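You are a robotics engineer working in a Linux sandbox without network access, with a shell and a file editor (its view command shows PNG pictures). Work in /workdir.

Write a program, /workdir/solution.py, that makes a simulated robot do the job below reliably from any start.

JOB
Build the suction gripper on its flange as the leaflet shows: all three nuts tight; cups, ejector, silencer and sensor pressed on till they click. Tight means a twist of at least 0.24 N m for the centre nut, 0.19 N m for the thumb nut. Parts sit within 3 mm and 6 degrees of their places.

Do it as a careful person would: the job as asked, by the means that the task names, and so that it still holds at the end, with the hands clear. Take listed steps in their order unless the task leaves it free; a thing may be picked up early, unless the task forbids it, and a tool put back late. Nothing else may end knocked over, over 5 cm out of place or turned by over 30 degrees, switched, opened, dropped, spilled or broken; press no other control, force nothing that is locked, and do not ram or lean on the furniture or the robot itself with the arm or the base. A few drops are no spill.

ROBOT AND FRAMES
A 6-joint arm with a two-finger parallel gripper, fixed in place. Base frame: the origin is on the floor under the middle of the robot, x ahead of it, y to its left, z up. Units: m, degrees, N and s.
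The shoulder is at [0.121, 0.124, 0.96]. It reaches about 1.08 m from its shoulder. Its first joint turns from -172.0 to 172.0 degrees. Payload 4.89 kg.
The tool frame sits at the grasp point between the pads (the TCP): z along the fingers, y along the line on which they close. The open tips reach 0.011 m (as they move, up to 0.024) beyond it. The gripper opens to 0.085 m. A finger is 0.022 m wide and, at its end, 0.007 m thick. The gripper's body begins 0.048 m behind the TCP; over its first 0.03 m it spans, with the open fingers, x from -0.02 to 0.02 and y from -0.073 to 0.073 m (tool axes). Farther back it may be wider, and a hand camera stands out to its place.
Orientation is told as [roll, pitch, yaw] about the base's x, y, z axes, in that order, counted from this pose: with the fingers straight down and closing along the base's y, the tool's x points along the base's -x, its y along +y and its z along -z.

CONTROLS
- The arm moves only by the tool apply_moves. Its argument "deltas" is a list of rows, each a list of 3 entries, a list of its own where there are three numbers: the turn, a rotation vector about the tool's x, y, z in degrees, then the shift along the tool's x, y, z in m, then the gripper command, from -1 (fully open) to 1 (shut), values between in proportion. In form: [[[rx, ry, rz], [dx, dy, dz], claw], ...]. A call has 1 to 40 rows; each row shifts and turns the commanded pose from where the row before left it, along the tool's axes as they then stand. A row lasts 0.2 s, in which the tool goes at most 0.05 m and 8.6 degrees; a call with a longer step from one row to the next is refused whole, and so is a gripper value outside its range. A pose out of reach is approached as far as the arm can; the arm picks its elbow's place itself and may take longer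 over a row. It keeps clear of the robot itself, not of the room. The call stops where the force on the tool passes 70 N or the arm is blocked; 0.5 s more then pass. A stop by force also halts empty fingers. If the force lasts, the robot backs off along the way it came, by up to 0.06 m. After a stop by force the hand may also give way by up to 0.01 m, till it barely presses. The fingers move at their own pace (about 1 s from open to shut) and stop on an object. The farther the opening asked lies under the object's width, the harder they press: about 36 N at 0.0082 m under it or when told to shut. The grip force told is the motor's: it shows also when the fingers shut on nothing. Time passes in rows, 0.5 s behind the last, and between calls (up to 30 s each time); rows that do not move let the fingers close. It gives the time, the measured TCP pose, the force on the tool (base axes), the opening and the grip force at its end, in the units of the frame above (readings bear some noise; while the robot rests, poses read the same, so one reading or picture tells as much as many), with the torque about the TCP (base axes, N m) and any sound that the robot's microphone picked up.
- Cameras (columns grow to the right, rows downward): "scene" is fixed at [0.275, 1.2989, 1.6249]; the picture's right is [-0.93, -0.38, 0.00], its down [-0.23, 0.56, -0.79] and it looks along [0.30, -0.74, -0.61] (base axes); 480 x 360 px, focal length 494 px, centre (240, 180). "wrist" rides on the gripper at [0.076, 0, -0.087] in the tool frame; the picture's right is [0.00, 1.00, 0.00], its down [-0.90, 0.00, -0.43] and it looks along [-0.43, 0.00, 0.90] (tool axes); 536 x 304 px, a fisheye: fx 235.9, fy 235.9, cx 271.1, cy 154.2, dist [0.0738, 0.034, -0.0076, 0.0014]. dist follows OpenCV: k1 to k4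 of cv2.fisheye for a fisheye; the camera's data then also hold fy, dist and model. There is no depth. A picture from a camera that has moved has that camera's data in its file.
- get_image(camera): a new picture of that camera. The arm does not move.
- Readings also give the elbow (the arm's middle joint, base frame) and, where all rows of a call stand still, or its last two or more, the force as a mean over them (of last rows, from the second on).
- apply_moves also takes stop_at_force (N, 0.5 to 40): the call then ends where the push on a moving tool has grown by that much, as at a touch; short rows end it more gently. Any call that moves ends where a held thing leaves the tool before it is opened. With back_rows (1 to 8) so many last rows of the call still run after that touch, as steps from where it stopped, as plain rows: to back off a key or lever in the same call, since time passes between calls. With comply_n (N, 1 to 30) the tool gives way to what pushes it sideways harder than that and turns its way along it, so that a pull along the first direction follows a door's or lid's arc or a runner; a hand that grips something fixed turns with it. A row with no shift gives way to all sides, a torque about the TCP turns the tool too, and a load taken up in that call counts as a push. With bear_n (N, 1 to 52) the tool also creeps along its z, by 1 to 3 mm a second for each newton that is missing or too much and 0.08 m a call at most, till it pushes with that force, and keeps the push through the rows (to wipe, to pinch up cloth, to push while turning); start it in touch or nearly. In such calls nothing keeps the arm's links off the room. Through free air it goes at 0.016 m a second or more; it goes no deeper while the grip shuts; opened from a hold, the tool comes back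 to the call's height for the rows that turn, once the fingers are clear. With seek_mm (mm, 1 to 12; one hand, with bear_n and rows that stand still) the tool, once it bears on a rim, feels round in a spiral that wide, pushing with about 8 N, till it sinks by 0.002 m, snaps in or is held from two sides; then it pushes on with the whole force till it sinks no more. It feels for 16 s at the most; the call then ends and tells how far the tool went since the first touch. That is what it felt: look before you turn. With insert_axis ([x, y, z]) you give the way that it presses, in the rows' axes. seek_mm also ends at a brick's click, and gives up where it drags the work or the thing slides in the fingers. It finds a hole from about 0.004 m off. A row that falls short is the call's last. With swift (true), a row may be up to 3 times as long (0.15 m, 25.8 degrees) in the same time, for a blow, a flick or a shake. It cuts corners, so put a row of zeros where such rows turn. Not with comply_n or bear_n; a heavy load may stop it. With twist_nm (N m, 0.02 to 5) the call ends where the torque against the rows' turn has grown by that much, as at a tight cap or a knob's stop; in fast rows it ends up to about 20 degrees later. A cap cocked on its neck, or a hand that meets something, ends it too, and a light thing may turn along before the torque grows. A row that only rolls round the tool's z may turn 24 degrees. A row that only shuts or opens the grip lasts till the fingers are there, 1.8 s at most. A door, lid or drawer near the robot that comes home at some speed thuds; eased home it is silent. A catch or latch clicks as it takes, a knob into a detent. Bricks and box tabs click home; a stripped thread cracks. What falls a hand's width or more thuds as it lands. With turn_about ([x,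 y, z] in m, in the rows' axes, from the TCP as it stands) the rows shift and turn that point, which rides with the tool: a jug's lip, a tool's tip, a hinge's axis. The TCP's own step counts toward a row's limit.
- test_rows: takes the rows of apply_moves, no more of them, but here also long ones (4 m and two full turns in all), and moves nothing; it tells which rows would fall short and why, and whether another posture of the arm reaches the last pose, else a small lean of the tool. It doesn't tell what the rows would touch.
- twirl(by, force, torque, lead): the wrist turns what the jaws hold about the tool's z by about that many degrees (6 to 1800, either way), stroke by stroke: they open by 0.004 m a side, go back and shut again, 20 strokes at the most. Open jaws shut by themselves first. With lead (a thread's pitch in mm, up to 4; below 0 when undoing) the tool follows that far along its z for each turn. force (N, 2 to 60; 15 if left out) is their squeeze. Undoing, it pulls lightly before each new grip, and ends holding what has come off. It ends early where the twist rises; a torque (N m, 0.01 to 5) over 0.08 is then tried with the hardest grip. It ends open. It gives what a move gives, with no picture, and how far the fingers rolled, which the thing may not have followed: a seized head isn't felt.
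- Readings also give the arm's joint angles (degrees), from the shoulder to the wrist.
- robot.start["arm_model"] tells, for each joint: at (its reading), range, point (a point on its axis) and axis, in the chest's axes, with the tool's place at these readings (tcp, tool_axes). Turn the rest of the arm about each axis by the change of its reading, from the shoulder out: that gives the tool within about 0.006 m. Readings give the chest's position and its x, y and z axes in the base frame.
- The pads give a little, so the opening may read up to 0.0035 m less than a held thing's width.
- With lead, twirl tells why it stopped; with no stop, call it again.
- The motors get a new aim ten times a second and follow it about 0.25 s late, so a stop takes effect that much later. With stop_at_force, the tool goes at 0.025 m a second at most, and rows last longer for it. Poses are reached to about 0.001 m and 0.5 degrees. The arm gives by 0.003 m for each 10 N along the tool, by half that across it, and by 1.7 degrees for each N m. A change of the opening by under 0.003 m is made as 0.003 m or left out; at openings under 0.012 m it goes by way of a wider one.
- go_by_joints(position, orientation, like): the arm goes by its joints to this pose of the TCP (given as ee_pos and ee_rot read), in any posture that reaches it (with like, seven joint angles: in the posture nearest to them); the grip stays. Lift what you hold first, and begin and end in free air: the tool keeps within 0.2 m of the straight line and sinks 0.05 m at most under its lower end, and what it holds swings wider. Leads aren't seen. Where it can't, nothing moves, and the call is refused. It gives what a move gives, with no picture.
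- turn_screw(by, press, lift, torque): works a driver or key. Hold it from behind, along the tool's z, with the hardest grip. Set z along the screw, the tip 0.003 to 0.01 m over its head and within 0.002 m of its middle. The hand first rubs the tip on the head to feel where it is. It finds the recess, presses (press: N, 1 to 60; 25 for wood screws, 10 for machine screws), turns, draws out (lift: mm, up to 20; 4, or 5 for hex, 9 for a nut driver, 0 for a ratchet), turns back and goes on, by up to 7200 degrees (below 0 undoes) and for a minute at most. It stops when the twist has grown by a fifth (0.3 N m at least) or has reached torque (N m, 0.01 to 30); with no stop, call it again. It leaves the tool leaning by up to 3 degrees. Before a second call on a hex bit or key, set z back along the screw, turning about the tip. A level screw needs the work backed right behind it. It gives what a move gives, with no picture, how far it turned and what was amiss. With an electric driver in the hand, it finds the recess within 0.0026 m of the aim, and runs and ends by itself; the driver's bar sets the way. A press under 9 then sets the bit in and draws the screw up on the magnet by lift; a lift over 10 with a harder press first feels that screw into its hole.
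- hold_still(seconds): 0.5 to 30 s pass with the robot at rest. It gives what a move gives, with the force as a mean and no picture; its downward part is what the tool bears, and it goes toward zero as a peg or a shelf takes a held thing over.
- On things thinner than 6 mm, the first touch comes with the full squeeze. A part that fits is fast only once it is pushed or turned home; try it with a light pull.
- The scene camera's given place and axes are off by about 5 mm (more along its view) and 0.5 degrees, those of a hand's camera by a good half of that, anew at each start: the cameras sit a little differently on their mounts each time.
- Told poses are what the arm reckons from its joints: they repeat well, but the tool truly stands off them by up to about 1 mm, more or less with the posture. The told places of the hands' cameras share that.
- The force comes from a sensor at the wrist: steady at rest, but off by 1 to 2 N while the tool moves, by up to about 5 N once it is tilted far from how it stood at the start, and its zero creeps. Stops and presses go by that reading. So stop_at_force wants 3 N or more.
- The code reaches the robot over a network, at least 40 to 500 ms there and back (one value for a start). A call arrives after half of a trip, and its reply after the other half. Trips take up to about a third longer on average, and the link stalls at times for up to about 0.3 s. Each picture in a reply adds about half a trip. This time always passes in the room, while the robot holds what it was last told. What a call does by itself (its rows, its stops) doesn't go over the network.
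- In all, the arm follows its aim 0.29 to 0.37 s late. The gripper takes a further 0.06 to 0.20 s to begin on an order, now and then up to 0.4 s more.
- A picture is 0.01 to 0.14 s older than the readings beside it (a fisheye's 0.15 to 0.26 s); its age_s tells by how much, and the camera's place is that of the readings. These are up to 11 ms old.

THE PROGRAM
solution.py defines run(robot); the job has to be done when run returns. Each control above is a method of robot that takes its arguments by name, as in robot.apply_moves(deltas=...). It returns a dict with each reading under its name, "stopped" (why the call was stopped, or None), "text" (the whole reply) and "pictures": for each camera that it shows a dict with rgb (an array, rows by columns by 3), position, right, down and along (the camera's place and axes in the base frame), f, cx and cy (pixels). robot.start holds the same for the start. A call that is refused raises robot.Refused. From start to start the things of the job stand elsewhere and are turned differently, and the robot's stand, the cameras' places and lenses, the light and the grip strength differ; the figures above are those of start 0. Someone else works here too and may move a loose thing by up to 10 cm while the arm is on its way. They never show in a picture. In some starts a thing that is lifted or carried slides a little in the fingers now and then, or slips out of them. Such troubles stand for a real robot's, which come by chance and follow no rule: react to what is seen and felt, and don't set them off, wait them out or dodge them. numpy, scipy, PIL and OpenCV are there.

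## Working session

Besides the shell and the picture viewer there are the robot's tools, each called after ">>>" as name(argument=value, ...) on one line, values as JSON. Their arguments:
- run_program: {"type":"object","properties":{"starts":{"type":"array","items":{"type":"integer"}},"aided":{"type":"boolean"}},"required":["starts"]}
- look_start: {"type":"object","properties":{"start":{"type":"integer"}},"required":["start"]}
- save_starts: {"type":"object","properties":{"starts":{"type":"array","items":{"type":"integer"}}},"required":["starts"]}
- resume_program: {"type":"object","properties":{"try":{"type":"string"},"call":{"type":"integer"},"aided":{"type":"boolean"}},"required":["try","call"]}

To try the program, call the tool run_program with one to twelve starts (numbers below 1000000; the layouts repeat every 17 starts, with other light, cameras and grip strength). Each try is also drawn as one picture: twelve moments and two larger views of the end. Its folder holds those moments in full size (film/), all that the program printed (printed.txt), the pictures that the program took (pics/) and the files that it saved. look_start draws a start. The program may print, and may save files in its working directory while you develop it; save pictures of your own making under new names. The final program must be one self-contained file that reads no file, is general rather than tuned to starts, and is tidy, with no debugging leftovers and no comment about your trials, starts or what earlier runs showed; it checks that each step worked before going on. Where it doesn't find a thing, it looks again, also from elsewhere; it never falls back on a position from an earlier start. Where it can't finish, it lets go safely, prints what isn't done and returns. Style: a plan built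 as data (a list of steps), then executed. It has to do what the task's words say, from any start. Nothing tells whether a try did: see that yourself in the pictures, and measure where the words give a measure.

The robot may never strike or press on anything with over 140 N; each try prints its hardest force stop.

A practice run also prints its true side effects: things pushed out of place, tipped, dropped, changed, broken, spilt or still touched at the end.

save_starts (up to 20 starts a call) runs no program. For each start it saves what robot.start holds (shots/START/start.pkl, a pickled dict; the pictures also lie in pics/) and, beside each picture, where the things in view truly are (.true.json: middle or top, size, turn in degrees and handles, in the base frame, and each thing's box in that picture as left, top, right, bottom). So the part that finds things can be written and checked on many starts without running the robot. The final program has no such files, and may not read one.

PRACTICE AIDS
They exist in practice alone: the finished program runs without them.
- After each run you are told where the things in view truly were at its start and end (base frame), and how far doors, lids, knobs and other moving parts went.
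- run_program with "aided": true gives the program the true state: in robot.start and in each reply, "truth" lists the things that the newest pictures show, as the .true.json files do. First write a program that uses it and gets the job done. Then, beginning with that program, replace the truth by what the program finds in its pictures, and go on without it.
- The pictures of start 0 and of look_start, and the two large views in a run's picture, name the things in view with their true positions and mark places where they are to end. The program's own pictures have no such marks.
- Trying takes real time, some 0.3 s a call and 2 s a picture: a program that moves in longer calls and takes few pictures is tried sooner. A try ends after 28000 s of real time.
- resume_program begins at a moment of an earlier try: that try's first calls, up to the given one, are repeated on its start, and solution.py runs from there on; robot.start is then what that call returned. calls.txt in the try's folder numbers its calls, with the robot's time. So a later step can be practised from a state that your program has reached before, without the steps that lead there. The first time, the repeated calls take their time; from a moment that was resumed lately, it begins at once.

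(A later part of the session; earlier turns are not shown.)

```bash
cd /workdir; ls; ls runs | tail -20; tail -30 runs/021_start48/log.txt; echo ----; tail -20 runs/021_start48/printed.txt; echo ---; tail -10 runs/021_start48/calls.txt
```

```text
dev
pics
runs
shots
solution.py
start0
tmp
019_start37
019_start38
019_start44
019_start45
020_start35
020_start39
020_start40
020_start41
020_start42
020_start43
020_start46
020_start47
021_start48
021_start49
021_start50
021_start51
021_start52
021_start57
021_start60
021_start64
266   grip silencer <G L0 c0> w 17.80 off [0.1,-0.2,-0.5]
268   set_down silencer <P [386.1,284.4,771.2] y24 L0>
281   confirm sleeve <sleeve [468.9,385.1,740.] t0> [-0.1,0.2,0.] 0.66
290   grip sleeve <G L0 c0> w 14.80 off [0.6,0.4,-0.3]
291   set_down sleeve <P [386.1,434.4,774.2] y44 L0>
306   confirm beam <beam [678.,263.2,740.] t0> [-0.1,0.1,0.] 0.76
313   grip beam <G L0 c1> w 35.90 off [0.5,-0.5,-0.1]
325     seek [-1.4,0.6,-16.2] w 35.90 F [1.2,0.5,-2.4]  stopped in row 3: it sank and 
325   lowered [-1.6,0.8,-0.1] w 35.90
335   feel beam 0.03 
339   measure beam [-0.5,0.9,0.] -0.25
339 STEP centre nut
342   confirm centre nut <centre nut [610.8,448.4,740.] t0> [-0.3,-0.1,0.] 0.69
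350   grip centre nut <G L0 c0> w 35.90 off [0.3,-0.3,0.]
357   lowered [-0.1,-0.2,7.4] w 35.90
424     twirl [-1.3,-0.1,-3.1] w 53.60 F [1.2,-0.1,0.4] 1030.00 
492     twirl [0.3,-0.1,-1.9] w 53.60 F [0.4,-0.3,0.6] 900.00 
529     twirl [-0.3,-0.1,0.3] w 53.60 F [0.7,-0.4,0.6] 232.00 the twist at the wrist rose to
537   feel centre nut -0.10 
540   measure beam [0.1,-0.,0.] 0.07
540 STEP left cross arm
545   confirm cross arm <cross arm [725.7,481.,740.] t0> [0.,0.,0.] 0.83
552   grip cross arm <G L0 c1> w 21.80 off [0.1,-0.4,-0.7]
557     heard thud
557   DROP <cross arm [554.1,398.8,838.5] t0>
557   LOSE <cross arm [554.1,398.8,838.5] t0>
557 PRINT left cross arm: the cross arm slipped out of the fingers (forced)
557   RECOVER None
568   feel cross arm None 
568   HUNT cross arm [554.1,398.8,740.] 200 200
----
right pin: the pin slipped out of the fingers (forced)
left cross arm: the cross arm slipped out of the fingers (forced)
---
240 584.6 s get_image
241 586.5 s apply_moves
242 587.5 s apply_moves
243 587.6 s get_image
244 589.6 s apply_moves
245 590.6 s apply_moves
246 590.7 s get_image
247 592.7 s apply_moves
248 593.7 s apply_moves
249 593.8 s get_image
```

```bash
cd /workdir/dev; wc -l p*.py; cat p1_shapes.py p2_vision.py
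```

```text
   424 p1_shapes.py
   335 p2_vision.py
   309 p3_find.py
   323 p4_room.py
   212 p5_hand.py
   492 p6_job.py
    64 p9_dev.py
  2159 total
"""Builds the suction gripper on its flange, step by step as the leaflet shows.

Lengths are in millimetres, angles in degrees and forces in newtons; they are
converted where the robot is spoken to. Places are in the robot's base frame.
"""
from collections import Counter
from dataclasses import dataclass, field, replace
from functools import cached_property, lru_cache
from itertools import product

import cv2
import numpy as np
from scipy import ndimage
from scipy.optimize import least_squares
from scipy.spatial import KDTree
from scipy.spatial.distance import cdist
from scipy.spatial.transform import Rotation

X, Y, Z = np.eye(3)
FINGERS_DOWN = np.diag([-1.0, 1.0, -1.0])


class Trouble(Exception):
    """An attempt went wrong; the step may be tried again."""


class GiveUp(Exception):
    """The job cannot be finished."""


# ---------------------------------------------------------------- geometry

def turn(axis, degrees=1.0):
    return Rotation.from_rotvec(np.asarray(axis, float) * degrees, degrees=True).as_matrix()


def unit(v):
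    return v / np.maximum(np.linalg.norm(v, axis=-1, keepdims=True), 1e-9)


def bearing(v):
    return float(np.degrees(np.arctan2(v[1], v[0])))


def wrap(degrees, period=360.0):
    return (degrees + period / 2) % period - period / 2


def apart(a, b):
    """Distance seen from above."""
    return np.linalg.norm((np.asarray(a) - b)[..., :2], axis=-1)


def spread(low, high, step, least=1):
    """Evenly spaced values strictly between two ends."""
    n = max(least, round((high - low) / step))
    return low + (np.arange(n) + 0.5) * (high - low) / n


def spokes(radius, step, least):
    a = spread(0, 2 * np.pi, step / max(radius, 0.1), least)
    return np.stack([np.cos(a), np.sin(a), 0 * a], 1)


def circle(centre, radius):
    out = spokes(radius, 2.5, 14)
    return centre + radius * out, np.cross(Z, out)


def segment(a, b):
    length = np.linalg.norm(b - a)
    s = spread(0.6, length - 0.6, 2.5 + length / 50)
    return a + np.outer(s, unit(b - a)), np.tile(unit(b - a), (len(s), 1))


def joined(pieces):
    return tuple(np.concatenate(column) for column in zip(*pieces))


# ------------------------------------------------------------------ shapes

class Round:
    """An upright cylinder or cone."""

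    def __init__(self, paint, z0, z1, r0, r1=None, x=0.0, y=0.0):
        self.paint, self.z0, self.z1, self.r0 = paint, z0, z1, r0
        self.r1 = r0 if r1 is None else r1
        self.axis = np.array([x, y, 0.0])
        self.hull = np.concatenate([circle(self.axis + z * Z, self.radius(z))[0] for z in (z0, z1)])

    def radius(self, z):
        return self.r0 + (self.r1 - self.r0) * (z - self.z0) / (self.z1 - self.z0)

    def depth(self, p):
        z = p[..., 2]
        return np.minimum(np.minimum(z - self.z0, self.z1 - z), self.radius(z) - apart(p, self.axis))

    def blocks(self, starts, ways):
        """Which of these rays pass through the solid."""
        middle = self.axis + (self.z0 + self.z1) / 2 * Z
        half = np.hypot(max(self.r0, self.r1), (self.z1 - self.z0) / 2)
        first = np.maximum(((middle - starts) * ways).sum(1) - half, 0)
        steps = first[:, None] + np.r_[0, np.arange(0.7, 2 * half, 1.2)]
        return (self.depth(starts[:, None] + steps[..., None] * ways[:, None]) > 0.03).any(1)

    def edges(self, eye):
        low, high = self.axis + self.z0 * Z, self.axis + self.z1 * Z
        out = [circle(low, self.r0), circle(high, self.r1)]
        ratio = self.radius(eye[2]) / apart(eye, self.axis)
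        if abs(ratio) < 1:
            for side in (-1, 1):
                way = turn(Z, bearing(eye - self.axis) + side * np.degrees(np.arccos(ratio))) @ X
                out.append(segment(low + self.r0 * way, high + self.r1 * way))
        return out

    def skin(self, step):
        out = []
        slope = (self.r1 - self.r0) / (self.z1 - self.z0)
        for z in spread(self.z0, self.z1, step):
            way = spokes(self.radius(z), step, 8)
            out.append((self.axis + z * Z + self.radius(z) * way, unit(way - slope * Z)))
        for z, full, up in ((self.z0, self.r0, -Z), (self.z1, self.r1, Z)):
            for r in spread(0, full, step):
                way = spokes(r, step, 3)
                out.append((self.axis + z * Z + r * way, np.tile(up, (len(way), 1))))
        return joined(out)


class Block:
    """A box along the axes of its part."""

    def __init__(self, paint, xs, ys, zs):
        self.paint = paint
        self.low, self.high = np.sort(np.array([xs, ys, zs], float), axis=1).T

    @cached_property
    def hull(self):
        return joined(self.edges(None))[0]

    def depth(self, p):
        return np.minimum(p - self.low, self.high - p).min(-1)

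    def blocks(self, starts, ways):
        """Which of these rays pass through the solid."""
        ends = (np.array([self.low + 0.03, self.high - 0.03])[:, None] - starts) / (ways + 1e-12)
        return ends.max(0).min(1) > np.maximum(ends.min(0).max(1), 0)

    def distance(self, p):
        beyond = np.maximum(self.low - p, p - self.high)
        return np.linalg.norm(np.maximum(beyond, 0), axis=-1) + np.minimum(beyond.max(-1), 0)

    def edges(self, eye):
        out = []
        for ends in product((False, True), repeat=3):
            corner = np.where(ends, self.high, self.low)
            for k in np.flatnonzero(~np.array(ends)):
                out.append(segment(corner, np.where(np.arange(3) == k, self.high, corner)))
        return out

    def skin(self, step):
        out = []
        for k, (level, sign) in product(range(3), ((self.low, -1), (self.high, 1))):
            ticks = [[level[k]] if j == k else spread(self.low[j], self.high[j], step) for j in range(3)]
            points = np.array(list(product(*ticks)))
            out.append((points, np.tile(sign * np.eye(3)[k], (len(points), 1))))
        return joined(out)


class Shape:
    """Solids, and holes (x, y, z, radius) in their faces; the origin is the middle of the foot."""

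    def __init__(self, solids, holes=(), step=3.0):
        self.solids, self.holes = solids, holes
        skins = [solid.skin(step) for solid in solids]
        points, normals = joined(skins)
        paints = np.concatenate([[s.paint] * len(p) for s, (p, _) in zip(solids, skins)])
        bare = self.depth(points + 0.5 * normals) < 0
        self.cloak = points[bare]
        for x, y, z, r in holes:
            bare &= np.linalg.norm(points - (x, y, z), axis=1) > r + 1
        self.points, self.normals, self.paints = points[bare], normals[bare], paints[bare]
        self.hull = np.concatenate([solid.hull for solid in solids])
        self.round = all(isinstance(solid, Round) for solid in solids)
        self.middle = (self.points.min(0) + self.points.max(0)) / 2
        self.radius = np.linalg.norm(self.points - self.middle, axis=1).max() + step / 2

    def depth(self, p):
        return np.max([solid.depth(p) for solid in self.solids], axis=0)

    def edges(self, eye):
        lines = [line for solid in self.solids for line in solid.edges(eye)]
        return joined(lines + [circle(np.array(hole[:3], float), hole[3]) for hole in self.holes])


SIDES = (-1, 1)
PIN_X, SOCKET_X, GROOVE_X, POST_Y = 22.0, 60.0, 105.0, 50.0
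NEST_TOP, BASE_TOP, BLOCK_TOP, STUD_TOP = 10.0, 14.0, 44.0, 74.0
BEAM_THICK, GROOVE_FLOOR, BEAM_STUD_TOP, NIPPLE_TOP = 16.0, 11.0, 34.0, 26.0
ARM_THICK, POST_TOP, EJECTOR_TOP = 12.0, 45.0, 34.0

SHAPES = {
    "flange": Shape(
        [Block("grey", (-55, 55), (-55, 55), (0, BASE_TOP)),
         Block("grey", (-33.8, 33.8), (-25.4, 25.4), (BASE_TOP, BLOCK_TOP)),
         Round("steel", BLOCK_TOP, STUD_TOP, 3.8)],
        [(42 * i, 42 * j, BASE_TOP, 4.3) for i, j in product(SIDES, SIDES)]
        + [(PIN_X * i, 0, BLOCK_TOP, 4.4) for i in SIDES], step=4.0),
    "nest": Shape(
        [Block("grey", *[(55.5 * i, 70 * i), (25 * j, 70 * j)][::order], (0, NEST_TOP))
         for i, j, order in product(SIDES, SIDES, SIDES)], step=4.0),
    "leaflet": Shape([Block("grey", (-212, 212), (0, 2), (0, 303))], step=10.0),
    "pin": Shape([Round("steel", 0.4, 27.5, 3.75)], step=2.0),
    "beam": Shape(
        [Block("orange", (-93.3, 93.3), (-18, 18), (0, BEAM_THICK))]
        + [Block("orange", (93.3 * i, 116.7 * i), (-18, 18), (0, GROOVE_FLOOR)) for i in SIDES]
        + [Block("orange", (116.7 * i, 125 * i), (-18, 18), (0, BEAM_THICK)) for i in SIDES]
        + [Round("steel", GROOVE_FLOOR, BEAM_STUD_TOP - 0.5, 2.9, x=GROOVE_X * i) for i in SIDES]
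        + [Round("brass", BEAM_THICK, NIPPLE_TOP - 0.5, 4.0, x=SOCKET_X)],
        [(0, 0, BEAM_THICK, 4.55), (-SOCKET_X, 0, BEAM_THICK, 5.2)]
        + [(PIN_X * i, 0, BEAM_THICK, 4.25) for i in SIDES], step=4.0),
    "centre nut": Shape([Round("black", 0, 7, 9), Round("black", 7, 22, 18.1)], [(0, 0, z, 4.35) for z in (0, 22)]),
    "cross arm": Shape(
        [Block("metal", (-11, 11), (-61.5, 61.5), (0, ARM_THICK))]
        + [Round("brass", ARM_THICK, POST_TOP - 0.5, 3.4, y=POST_Y * i) for i in SIDES],
        [(0, 0, ARM_THICK, 3.65)]),
    "thumb nut": Shape([Round("metal", 0, 4, 7), Round("metal", 4, 16, 12.5)], [(0, 0, z, 3.2) for z in (0, 16)]),
    "sleeve": Shape([Round("metal", 0, 23.6, 8)], [(0, 0, z, 3.65) for z in (0, 23.6)]),
    "cup": Shape([Round("blue", 0, 11.5, 9.3), Round("blue", 11.5, 16.5, 9.3, 11.8),
                  Round("blue", 18, 25, 9, 14.85)]),
    "sensor": Shape([Round("steel", 0, 12, 4.9), Round("steel", 12, 38, 7.9), Round("yellow", 38, 49.7, 7.9)]),
    "ejector": Shape([Block("green", (-16, 16), (-13.8, 13.8), (0, 25.7)), Round("brass", 25.7, EJECTOR_TOP, 8.8)],
                     [(0, 0, EJECTOR_TOP, 5.1)]),
    "silencer": Shape([Round("brown", 0, 7, 4.4), Round("brown", 7, 24.6, 9, 6.8)]),
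}


@dataclass(eq=False)
class Thing:
    """A shape at a place."""
    kind: str
    origin: np.ndarray
    axes: np.ndarray = field(default_factory=lambda: np.eye(3))

    @property
    def shape(self):
        return SHAPES[self.kind]

    @property
    def middle(self):
        return self.world(self.shape.middle)

    @property
    def yaw(self):
        return bearing(self.axes[:, 0])

    @property
    def tilt(self):
        return round(np.degrees(np.arccos(np.clip(self.axes[2, 2], -1, 1))))

    @property
    def next_tilt(self):
        """What one turn of the hand can bring the tilt down to."""
        return 90 if self.tilt > 120 else 0

    @property
    def upright(self):
        return self.tilt < 25

    @property
    def points(self):
        return self.world(self.shape.points)

    @property
    def floor(self):
        return self.world(self.shape.hull)[:, 2].min()

    def world(self, p):
        return np.asarray(p, float) @ self.axes.T + self.origin

    def local(self, p):
        return (p - self.origin) @ self.axes

    def moved(self, shift, spin=(0, 0, 0), pivot=None):
        rotation = turn(spin)
        pivot = self.middle if pivot is None else pivot
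        return replace(self, origin=pivot + rotation @ (self.origin - pivot) + shift, axes=rotation @ self.axes)

    def seen_from(self, frame):
        return replace(self, origin=frame.local(self.origin), axes=frame.axes.T @ self.axes)

    def carried_by(self, frame):
        return replace(self, origin=frame.world(self.origin), axes=frame.axes @ self.axes)

    def hides(self, points, eye):
        """Which of the points lie in or behind this thing, seen from the eye."""
        rays = unit(eye - points)
        along = ((self.middle - points) * rays).sum(1)
        aside = np.linalg.norm(points + along[:, None] * rays - self.middle, axis=1)
        near = (aside < self.shape.radius) & (along > -self.shape.radius)
        hidden = np.zeros(len(points), bool)
        if near.any():
            starts, ways = self.local(points[near] + 0.5 * rays[near]), rays[near] @ self.axes
            hidden[near] = np.any([solid.blocks(starts, ways) for solid in self.shape.solids], axis=0)
        return hidden


# -------------------------------------------------------------- the gripper

FULL_OPENING = 85.0
CAMERA_AT = np.array([76.0, 0.0, -87.0])


def tip_reach(opening):
    """How far the finger tips stand beyond the TCP; they swing on a parallel linkage."""
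    return float(np.sqrt(57.1 ** 2 - (opening / 2 - 4.9) ** 2) - 32.8)


@lru_cache
def finger_blocks(opening):
    """Both fingers with their links, in the tool frame."""
    half, tip = opening / 2, tip_reach(opening)
    pieces = ((11, 7, 0), (11, 12, 8), (20, 17, 32), (14, 33, 39), (20, max(31, 58 - half), 62))
    return [Block("black", (-x, x), (side * half, side * (half + out)), (-70, tip - back))
            for side, (x, out, back) in product(SIDES, pieces)]


def pad_sweeps(width, opening):
    """The space that the pads pass through as they close on a part, in the tool frame."""
    return [Block("black", (-11, 11), (side * (width / 2 - 1.5), side * opening / 2), (-10, tip_reach(width) - 2.5))
            for side in SIDES]


FINGER_SWEEP = [Block("black", (-20, 20), (-76, 76), (-70, -21)), Block("black", (-20, 20), (-60, 60), (-70, -8)),
                Block("black", (-11, 11), (-55, 55), (-70, 12)), Block("black", (-11, 11), (-36, 36), (-70, 24))]
PALM = Block("black", (-20, 20), (-25, 25), (-100, -49))
HAND_BLOCKS = [Block("black", (-20, 20), (-64, 64), (-100, -48)),
               Block("black", (-57, 40), (-45, 45), (-290, -70)),
               Block("black", (40, 104), (-18, 18), (-125, -76))]


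@dataclass(frozen=True, eq=False)
class Pose:
    """The TCP's place, the way the camera faces (yaw) and how far the fingers lean that way."""
    at: np.ndarray
    yaw: float
    lean: float = 0.0

    @cached_property
    def axes(self):
        return turn(Z, self.yaw) @ turn(Y, -self.lean) @ FINGERS_DOWN

    @staticmethod
    def of(at, axes, near_yaw=0.0):
        yaw = near_yaw + wrap(bearing(axes[:, 1]) - 90 - near_yaw)
        return Pose(at, yaw, bearing((-axes[2, 2], axes[:, 2] @ turn(Z, yaw) @ X)))

    def shifted(self, by):
        return replace(self, at=self.at + by)

    def world(self, p):
        return np.asarray(p, float) @ self.axes.T + self.at

    def local(self, p):
        return (p - self.at) @ self.axes

    def is_like(self, other):
        return np.linalg.norm(self.at - other.at) < 8 and abs(self.axes - other.axes).max() < 0.3

    def toward(self, goal, share):
        return Pose(self.at + share * (goal.at - self.at), self.yaw + share * (goal.yaw - self.yaw),
                    self.lean + share * (goal.lean - self.lean))

    def steps_to(self, goal, step):
        """Poses on the straight way to the goal, no farther apart than one row may go."""
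        angle = np.hypot(goal.yaw - self.yaw, goal.lean - self.lean)
        n = int(np.ceil(max(np.linalg.norm(goal.at - self.at) / step, angle / 7.5, 0.5)))
        return [self.toward(goal, share) for share in np.arange(1, n + 1) / n]
< truncated lines 386-467 >
...ssianBlur(np.asarray(picture["rgb"], np.float32), (0, 0), 0.7)
        logs = np.log(rgb + 6)
        colour = np.dstack([logs[..., 0] - logs[..., 1], logs[..., 2] - logs[..., 1], logs[..., 1]])
        bench = self.bench_colour(colour)
        self.colour = colour - bench
        self.foreign = self.unlike_bench()
        opponent = np.array([[0.4, 0.45, 0.15], [1.1, -1.1, 0], [0, -0.9, 0.9]], np.float32)
        self.signal = rgb @ opponent.T / np.exp(bench[2])
        gx, gy = (cv2.Sobel(self.signal, -1, *order, scale=0.125) for order in ((1, 0), (0, 1)))
        self.grain = np.dstack([(gx * gx).sum(2), (gx * gy).sum(2), (gy * gy).sum(2)])
        self.open = np.zeros(rgb.shape[:2], np.float32)
        self.open[3:-3, 3:-3] = 1
        if tool is not None:
            self.mask_hand(opening)

    @staticmethod
    def bench_colour(colour):
        red, blue, level = colour.reshape(-1, 3).T
        greenish = (red > -0.3) & (red < -0.035) & (blue > -0.3) & (blue < -0.02) & (level > 4.3)
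        if greenish.sum() < 500:
            return np.array([-0.13, -0.11, 5.2], np.float32)
        counts, reds, blues = np.histogram2d(red[greenish], blue[greenish], 30, [[-0.3, 0], [-0.3, 0]])
        i, j = np.unravel_index(ndimage.gaussian_filter(counts, 1).argmax(), counts.shape)
        greenish &= np.hypot(red - reds[i] - 0.005, blue - blues[j] - 0.005) < 0.04
        return np.median(colour.reshape(-1, 3)[greenish], axis=0)

    def unlike_bench(self):
        """From 0 to 1 per pixel. Polished steel mirrors the bench's green and shows by its darkness alone."""
        tinted, level = ramp(np.hypot(*self.colour[..., :2].T).T, 0.04, 0.08), self.colour[..., 2]
        foreign = tinted
        for _ in range(2):
            total, weight = (cv2.GaussianBlur(image * (1.001 - foreign), (0, 0), 9) for image in (level, 1))
            foreign = np.maximum(tinted, ramp(abs(level - total / weight), 0.12, 0.25))
        return foreign

    def paint(self, name, off_bench=False):
        """From 0 to 1 per pixel: how much it looks like that paint and, unless off the bench, unlike the bench."""
        if name not in self.painted:
            red, blue, tolerance, darkest, brightest = PAINTS[name]
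            level = self.colour[..., 2]
            off = np.hypot(self.colour[..., 0] - red, self.colour[..., 1] - blue)
            match = (ramp(off, 1.2 * tolerance, 0.7 * tolerance)
                     * ramp(np.minimum(level - darkest, brightest - level), -0.1, 0.1))
            self.painted[name] = match * self.foreign, match
        return self.painted[name][off_bench]

    def covered(self, things, margin=3):
        """1 in the pixels that these things take up."""
        mask = np.zeros_like(self.open)
        for thing in things:
            for solid in thing.shape.solids:
                points = thing.world(solid.hull)
                points = points[(points - self.eye) @ self.told_axes[:, 2] > 1]
                if len(points):
                    cv2.fillConvexPoly(mask, cv2.convexHull(self.project(points).round().astype(np.int32)), 1)
        return cv2.dilate(mask, np.ones((2 * margin + 1,) * 2, np.uint8))

    def depths(self, things):
        """Per pixel, the distance to the nearest of these things."""
        points = np.concatenate([thing.world(thing.shape.cloak) for thing in things])
        points = points[self.shows(self.project(points))]
        columns, rows = self.project(points).round().astype(int).T
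        depths = np.full_like(self.open, 1e4)
        np.minimum.at(depths, (rows, columns), np.linalg.norm(points - self.eye, axis=1))
        return ndimage.grey_opening(depths, 9)

    @cached_property
    def looks(self):
        """Per pixel, the colour and the steepness of the brightness."""
        return np.dstack([self.colour, np.hypot(*np.gradient(self.colour[..., 2]))])

    @cached_property
    def range_of_looks(self):
        return [nearby(self.looks, np.ones((3, 3), np.uint8)) for nearby in (cv2.erode, cv2.dilate)]

    def differs(self, points, looks):
        """From 0 to 1: how far these looks are from this view's at the points. A soft shadow counts for little."""
        low, high = (sample(limit, self.project(points)) for limit in self.range_of_looks)
        less, more = (low - looks) / (0.05, 0.05, 0.8, 1), (looks - high) / (0.05, 0.05, 0.15, 0.09)
        return ramp(np.maximum(less, more).max(-1), 0.3, 1)

    def mask_hand(self, opening):
        for block in finger_blocks(opening) + [PALM]:
            outline = self.project(self.tool.world(block.hull))
            cv2.fillConvexPoly(self.open, cv2.convexHull(outline.round().astype(np.int32)), 0)
        self.open = cv2.erode(self.open, np.ones((3, 3), np.uint8))
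        rows, columns = np.indices(self.open.shape)
        self.open[np.hypot(columns - self.picture["cx"], rows - self.picture["cy"]) > 1.14 * self.picture["f"]] = 0

    def camera(self, mount=None):
        mount = self.mount if mount is None else mount
        return self.told_eye + self.told_axes @ mount[:3], self.told_axes @ turn(mount[3:])

    @property
    def eye(self):
        return self.camera()[0]

    def project(self, points, mount=None):
        eye, axes = self.camera(mount)
        q, lens = (points - eye) @ axes, self.picture
        if lens.get("model") == "fisheye":
            off = np.hypot(q[..., 0], q[..., 1]) + 1e-9
            angle = np.arctan2(off, q[..., 2])
            scale = angle * np.polyval([*lens["dist"][::-1], 1], angle ** 2) / off
        else:
            scale = 1 / np.maximum(q[..., 2], 1e-3)
        return q[..., :2] * scale[..., None] * (lens["f"], lens.get("fy", lens["f"])) + (lens["cx"], lens["cy"])

    def shows(self, uv):
        return sample(self.open, uv) > 0.99

    def unhidden(self, points, things):
        seen = self.shows(self.project(points))
        for thing in things:
            if seen.any():
                seen[seen] = ~thing.hides(points[seen], self.eye)
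        return seen

    def outline(self, thing, others=()):
        """The thing's edges that can be seen: points in space and their normals in the picture."""
        points, tangents = thing.shape.edges(thing.local(self.eye))
        points, tangents = thing.world(points), tangents @ thing.axes.T
        seen = self.unhidden(points, [thing, *others])
        points, tangents = points[seen], tangents[seen]
        foreshortened = np.linalg.norm(np.cross(tangents, unit(points - self.eye)), axis=1)
        keep = np.diff(np.floor(np.cumsum(np.minimum(1.3 * foreshortened, 1))), prepend=0) > 0
        along = unit(self.project(points[keep] + 0.2 * tangents[keep]) - self.project(points[keep]))
        return points[keep], along[:, ::-1] * (1, -1)

    def edge_strength(self, uv, normals):
        """From 0 to 1: how plainly an edge with that normal passes there."""
        xx, xy, yy = np.moveaxis(sample(self.grain, uv), -1, 0)
        across = np.maximum(xx * normals[..., 0] ** 2 + 2 * xy * normals.prod(-1) + yy * normals[..., 1] ** 2, 0)
        lead = np.maximum(np.sqrt(across) - np.sqrt(np.maximum(xx + yy - across, 0)), 0)
        return lead / (lead + 0.03)

    def nearest_edges(self, uv, normals, reach):
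        """Where the picture's edges cross the normals, and how much each crossing counts."""
        offsets = np.arange(-reach - 1, reach + 1.01, 0.25)
        rays = uv[:, None] + offsets[:, None] * normals[:, None]
        along = 0.8 * normals[:, None, ::-1] * (1, -1)
        profile = sum(sample(self.signal, rays + k * along) for k in (-1, 0, 1)) / 3
        slope = ndimage.gaussian_filter1d(np.linalg.norm(profile[:, 4:] - profile[:, :-4], axis=-1), 1.5, axis=1)
        offsets, inner = offsets[3:-3], slope[:, 1:-1]
        peaks = (inner >= slope[:, :-2]) & (inner > slope[:, 2:])
        merit = peaks * np.sqrt(inner) * np.exp(-0.5 * (offsets / reach) ** 2)
        rows, best = np.arange(len(uv)), merit.argmax(1)
        before, peak, after = (slope[rows, best + k] for k in range(3))
        fine = np.clip(0.5 * (before - after) / np.minimum(before - 2 * peak + after, -1e-9), -1, 1)
        weights = peaks[rows, best] * ramp(peak, 0.015, 0.09)
        return uv + (offsets[best] + 0.25 * fine)[:, None] * normals, weights


# ------------------------------------------------------------------ fitting

def slides(*ways):
    """Freedoms of a fit: (shift, spin, how far it may be off)."""
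    return [(way, np.zeros(3), doubt) for way, doubt in ways]


def spins(*ways):
    return [(np.zeros(3), way, doubt) for way, doubt in ways]


ON_BENCH = slides((X, 10), (Y, 10)) + spins((Z, 10))
IN_SPACE = ON_BENCH + slides((Z, 5)) + spins((X, 10), (Y, 10))
MOUNT_DOUBT = np.array([3, 3, 5, 0.3, 0.3, 0.3])


def align(thing, views, others, span, step, yaws=(0,)):
    """The best of all shifts and turns on a grid, by the edges that the views show."""
    ticks = np.arange(-span, span + 0.01, step)
    shifts = np.array(list(product(ticks, ticks, [0.0])))
    best, best_score = thing, -1.0
    for yaw in yaws:
        turned = thing.moved(0, yaw * Z)
        total, count = 0.0, 10
        for view in views:
            points, normals = view.outline(turned, others)
            keep = slice(None, None, 1 + len(points) // 200)
            if len(points):
                total += view.edge_strength(view.project(points[keep] + shifts[:, None]), normals[keep]).sum(1)
                count += len(points[keep])
        if np.max(total) / count > best_score:
            best, best_score = turned.moved(shifts[np.argmax(total)]), np.max(total) / count
    return best


def refine(thing, views, others, freedoms, reaches=(3, 2, 1.5, 1.5), mount=None, pivot=None):
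    """Least-squares fit of the thing's edges to the views; a given camera mount is fitted too, in place."""
    shifts, turns, doubts = (np.array(column, float) for column in zip(*freedoms))
    n = len(freedoms)
    start, state = thing, np.zeros(n) if mount is None else np.r_[np.zeros(n), mount]
    doubts = doubts if mount is None else np.r_[doubts, MOUNT_DOUBT]

    def placed(x):
        return start.moved(x[:n] @ shifts, x[:n] @ turns, pivot)

    for reach in reaches:
        thing, matches = placed(state), []
        for view in views:
            points, normals = view.outline(thing, others)
            if len(points):
                matches.append((view, thing.local(points), normals,
                                *view.nearest_edges(view.project(points), normals, reach)))
        if not matches:
            break

        def misfit(x):
            at = placed(x)
            return np.concatenate([((view.project(at.world(points), None if mount is None else x[n:]) - found)
                                    * normals).sum(1) for view, points, normals, found, _ in matches])

        errors, trust = misfit(state), np.concatenate([match[4] for match in matches])
        slopes = np.stack([(misfit(state + 0.01 * e) - errors) / 0.01 for e in np.eye(len(state))], 1)
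        change = np.zeros(len(state))
        for _ in range(4):
            weights = trust / (1 + ((errors + slopes @ change) / (0.3 * reach)) ** 2)
            change = -np.linalg.solve(slopes.T * weights @ slopes + np.diag(doubts ** -2.0),
                                      slopes.T @ (weights * errors) + state / doubts ** 2)
        state = state + change
        if mount is not None:
            mount[:] = state[n:]
    return placed(state)


def edge_support(thing, views, others=()):
    """The share of the thing's edges that the views show right where they should be."""
    hits, count = 0.0, 5
    for view in views:
        points, normals = view.outline(thing, others)
        if len(points):
            uv = view.project(points)
            slack = max(1.0, 0.9 * view.picture["f"] / np.linalg.norm(thing.middle - view.eye))
            found, weights = view.nearest_edges(uv, normals, 2 * slack)
            hits += (np.sqrt(weights) * ramp(np.linalg.norm(found - uv, axis=1) / slack, 1.4, 0.6)).sum()
            count += len(points)
    return hits / count


def paint_support(thing, views, others=()):
    """The share of the thing's visible skin that has the right colour."""
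    hits, count = 0.0, 3
    keep = slice(None, None, 1 + len(thing.shape.points) // 300)
    normals, paints = thing.shape.normals[keep] @ thing.axes.T, thing.shape.paints[keep]
    points = thing.points[keep] + 0.3 * normals
    for view in views:
        seen = (unit(view.eye - points) * normals).sum(1) > 0.3
        seen[seen] = view.unhidden(points[seen], [thing, *others])
        for name in set(paints[seen]):
            hits += sample(view.paint(name), view.project(points[seen & (paints == name)])).sum()
        count += seen.sum()
    return hits / count


def support(thing, views, others=()):
    return edge_support(thing, views, others) * paint_support(thing, views, others)


def calibrate(flange, views, mount):
    """Fits the flange to each view alone, then finds the camera mount (in place) that makes them agree."""
    alone = [refine(align(flange, [view], [], 16, 1, (-2, 0, 2)), [view], [], ON_BENCH + slides((Z, 8)),
                    (4, 3, 3, 2, 1.5)) for view in views]
    seen = [view.project(fit.points[::40]) for view, fit in zip(views, alone)]

    def placed(x):
        return flange.moved(x[0] * X + x[1] * Y, x[2] * Z)

    def misfit(x):
        return np.concatenate([(view.project(placed(x).points[::40], x[3:]) - uv).ravel()
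                               for view, uv in zip(views, seen)] + [x[3:] / MOUNT_DOUBT])

    best = least_squares(misfit, np.r_[0, 0, 0, mount], loss="soft_l1").x
    mount[:] = best[3:]
    return refine(placed(best), views, [], ON_BENCH, (3, 2, 2, 1.5, 1.5), mount=mount)


def ground_grid(centre, axes, half_x, half_y, step):
    xs, ys = np.meshgrid(np.arange(-half_x, half_x + 1, step), np.arange(-half_y, half_y + 1, step), indexing="ij")
    return centre + np.stack([xs, ys, 0 * xs], -1) @ axes.T


def flange_guesses(view, grid, step):
    """Places on the grid that look like a dark grey square amid bare bench, best first."""
    uv = view.project(grid)
    red, blue, level = np.moveaxis(sample(view.colour, uv), -1, 0)
    seen = view.shows(uv)
    grey = seen & (abs(red - 0.14) < 0.09) & (abs(blue - 0.13) < 0.09) & (level < 0.1) & (level > -1.6)
    bench = seen & (np.hypot(red, blue) < 0.06)
    orange = seen & (red > 0.6) & (blue < -0.2)

    def share(mask, size):
        return ndimage.uniform_filter(mask.astype(np.float32), round(size / step) | 1, mode="constant")

    def ring(mask):
        return share(mask, 300) * 300 ** 2 - share(mask, 200) * 200 ** 2

    score = share(share(grey, 100), 30) * (ring(bench) / np.maximum(ring(seen), 2e4)) ** 0.5
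    score *= 1 + ramp(share(orange, 560) * 560 ** 2, 1000, 5000)
    peaks = (score == ndimage.maximum_filter(score, round(160 / step))) & (score > 0.25)
    return grid[peaks][np.argsort(-score[peaks])]
```

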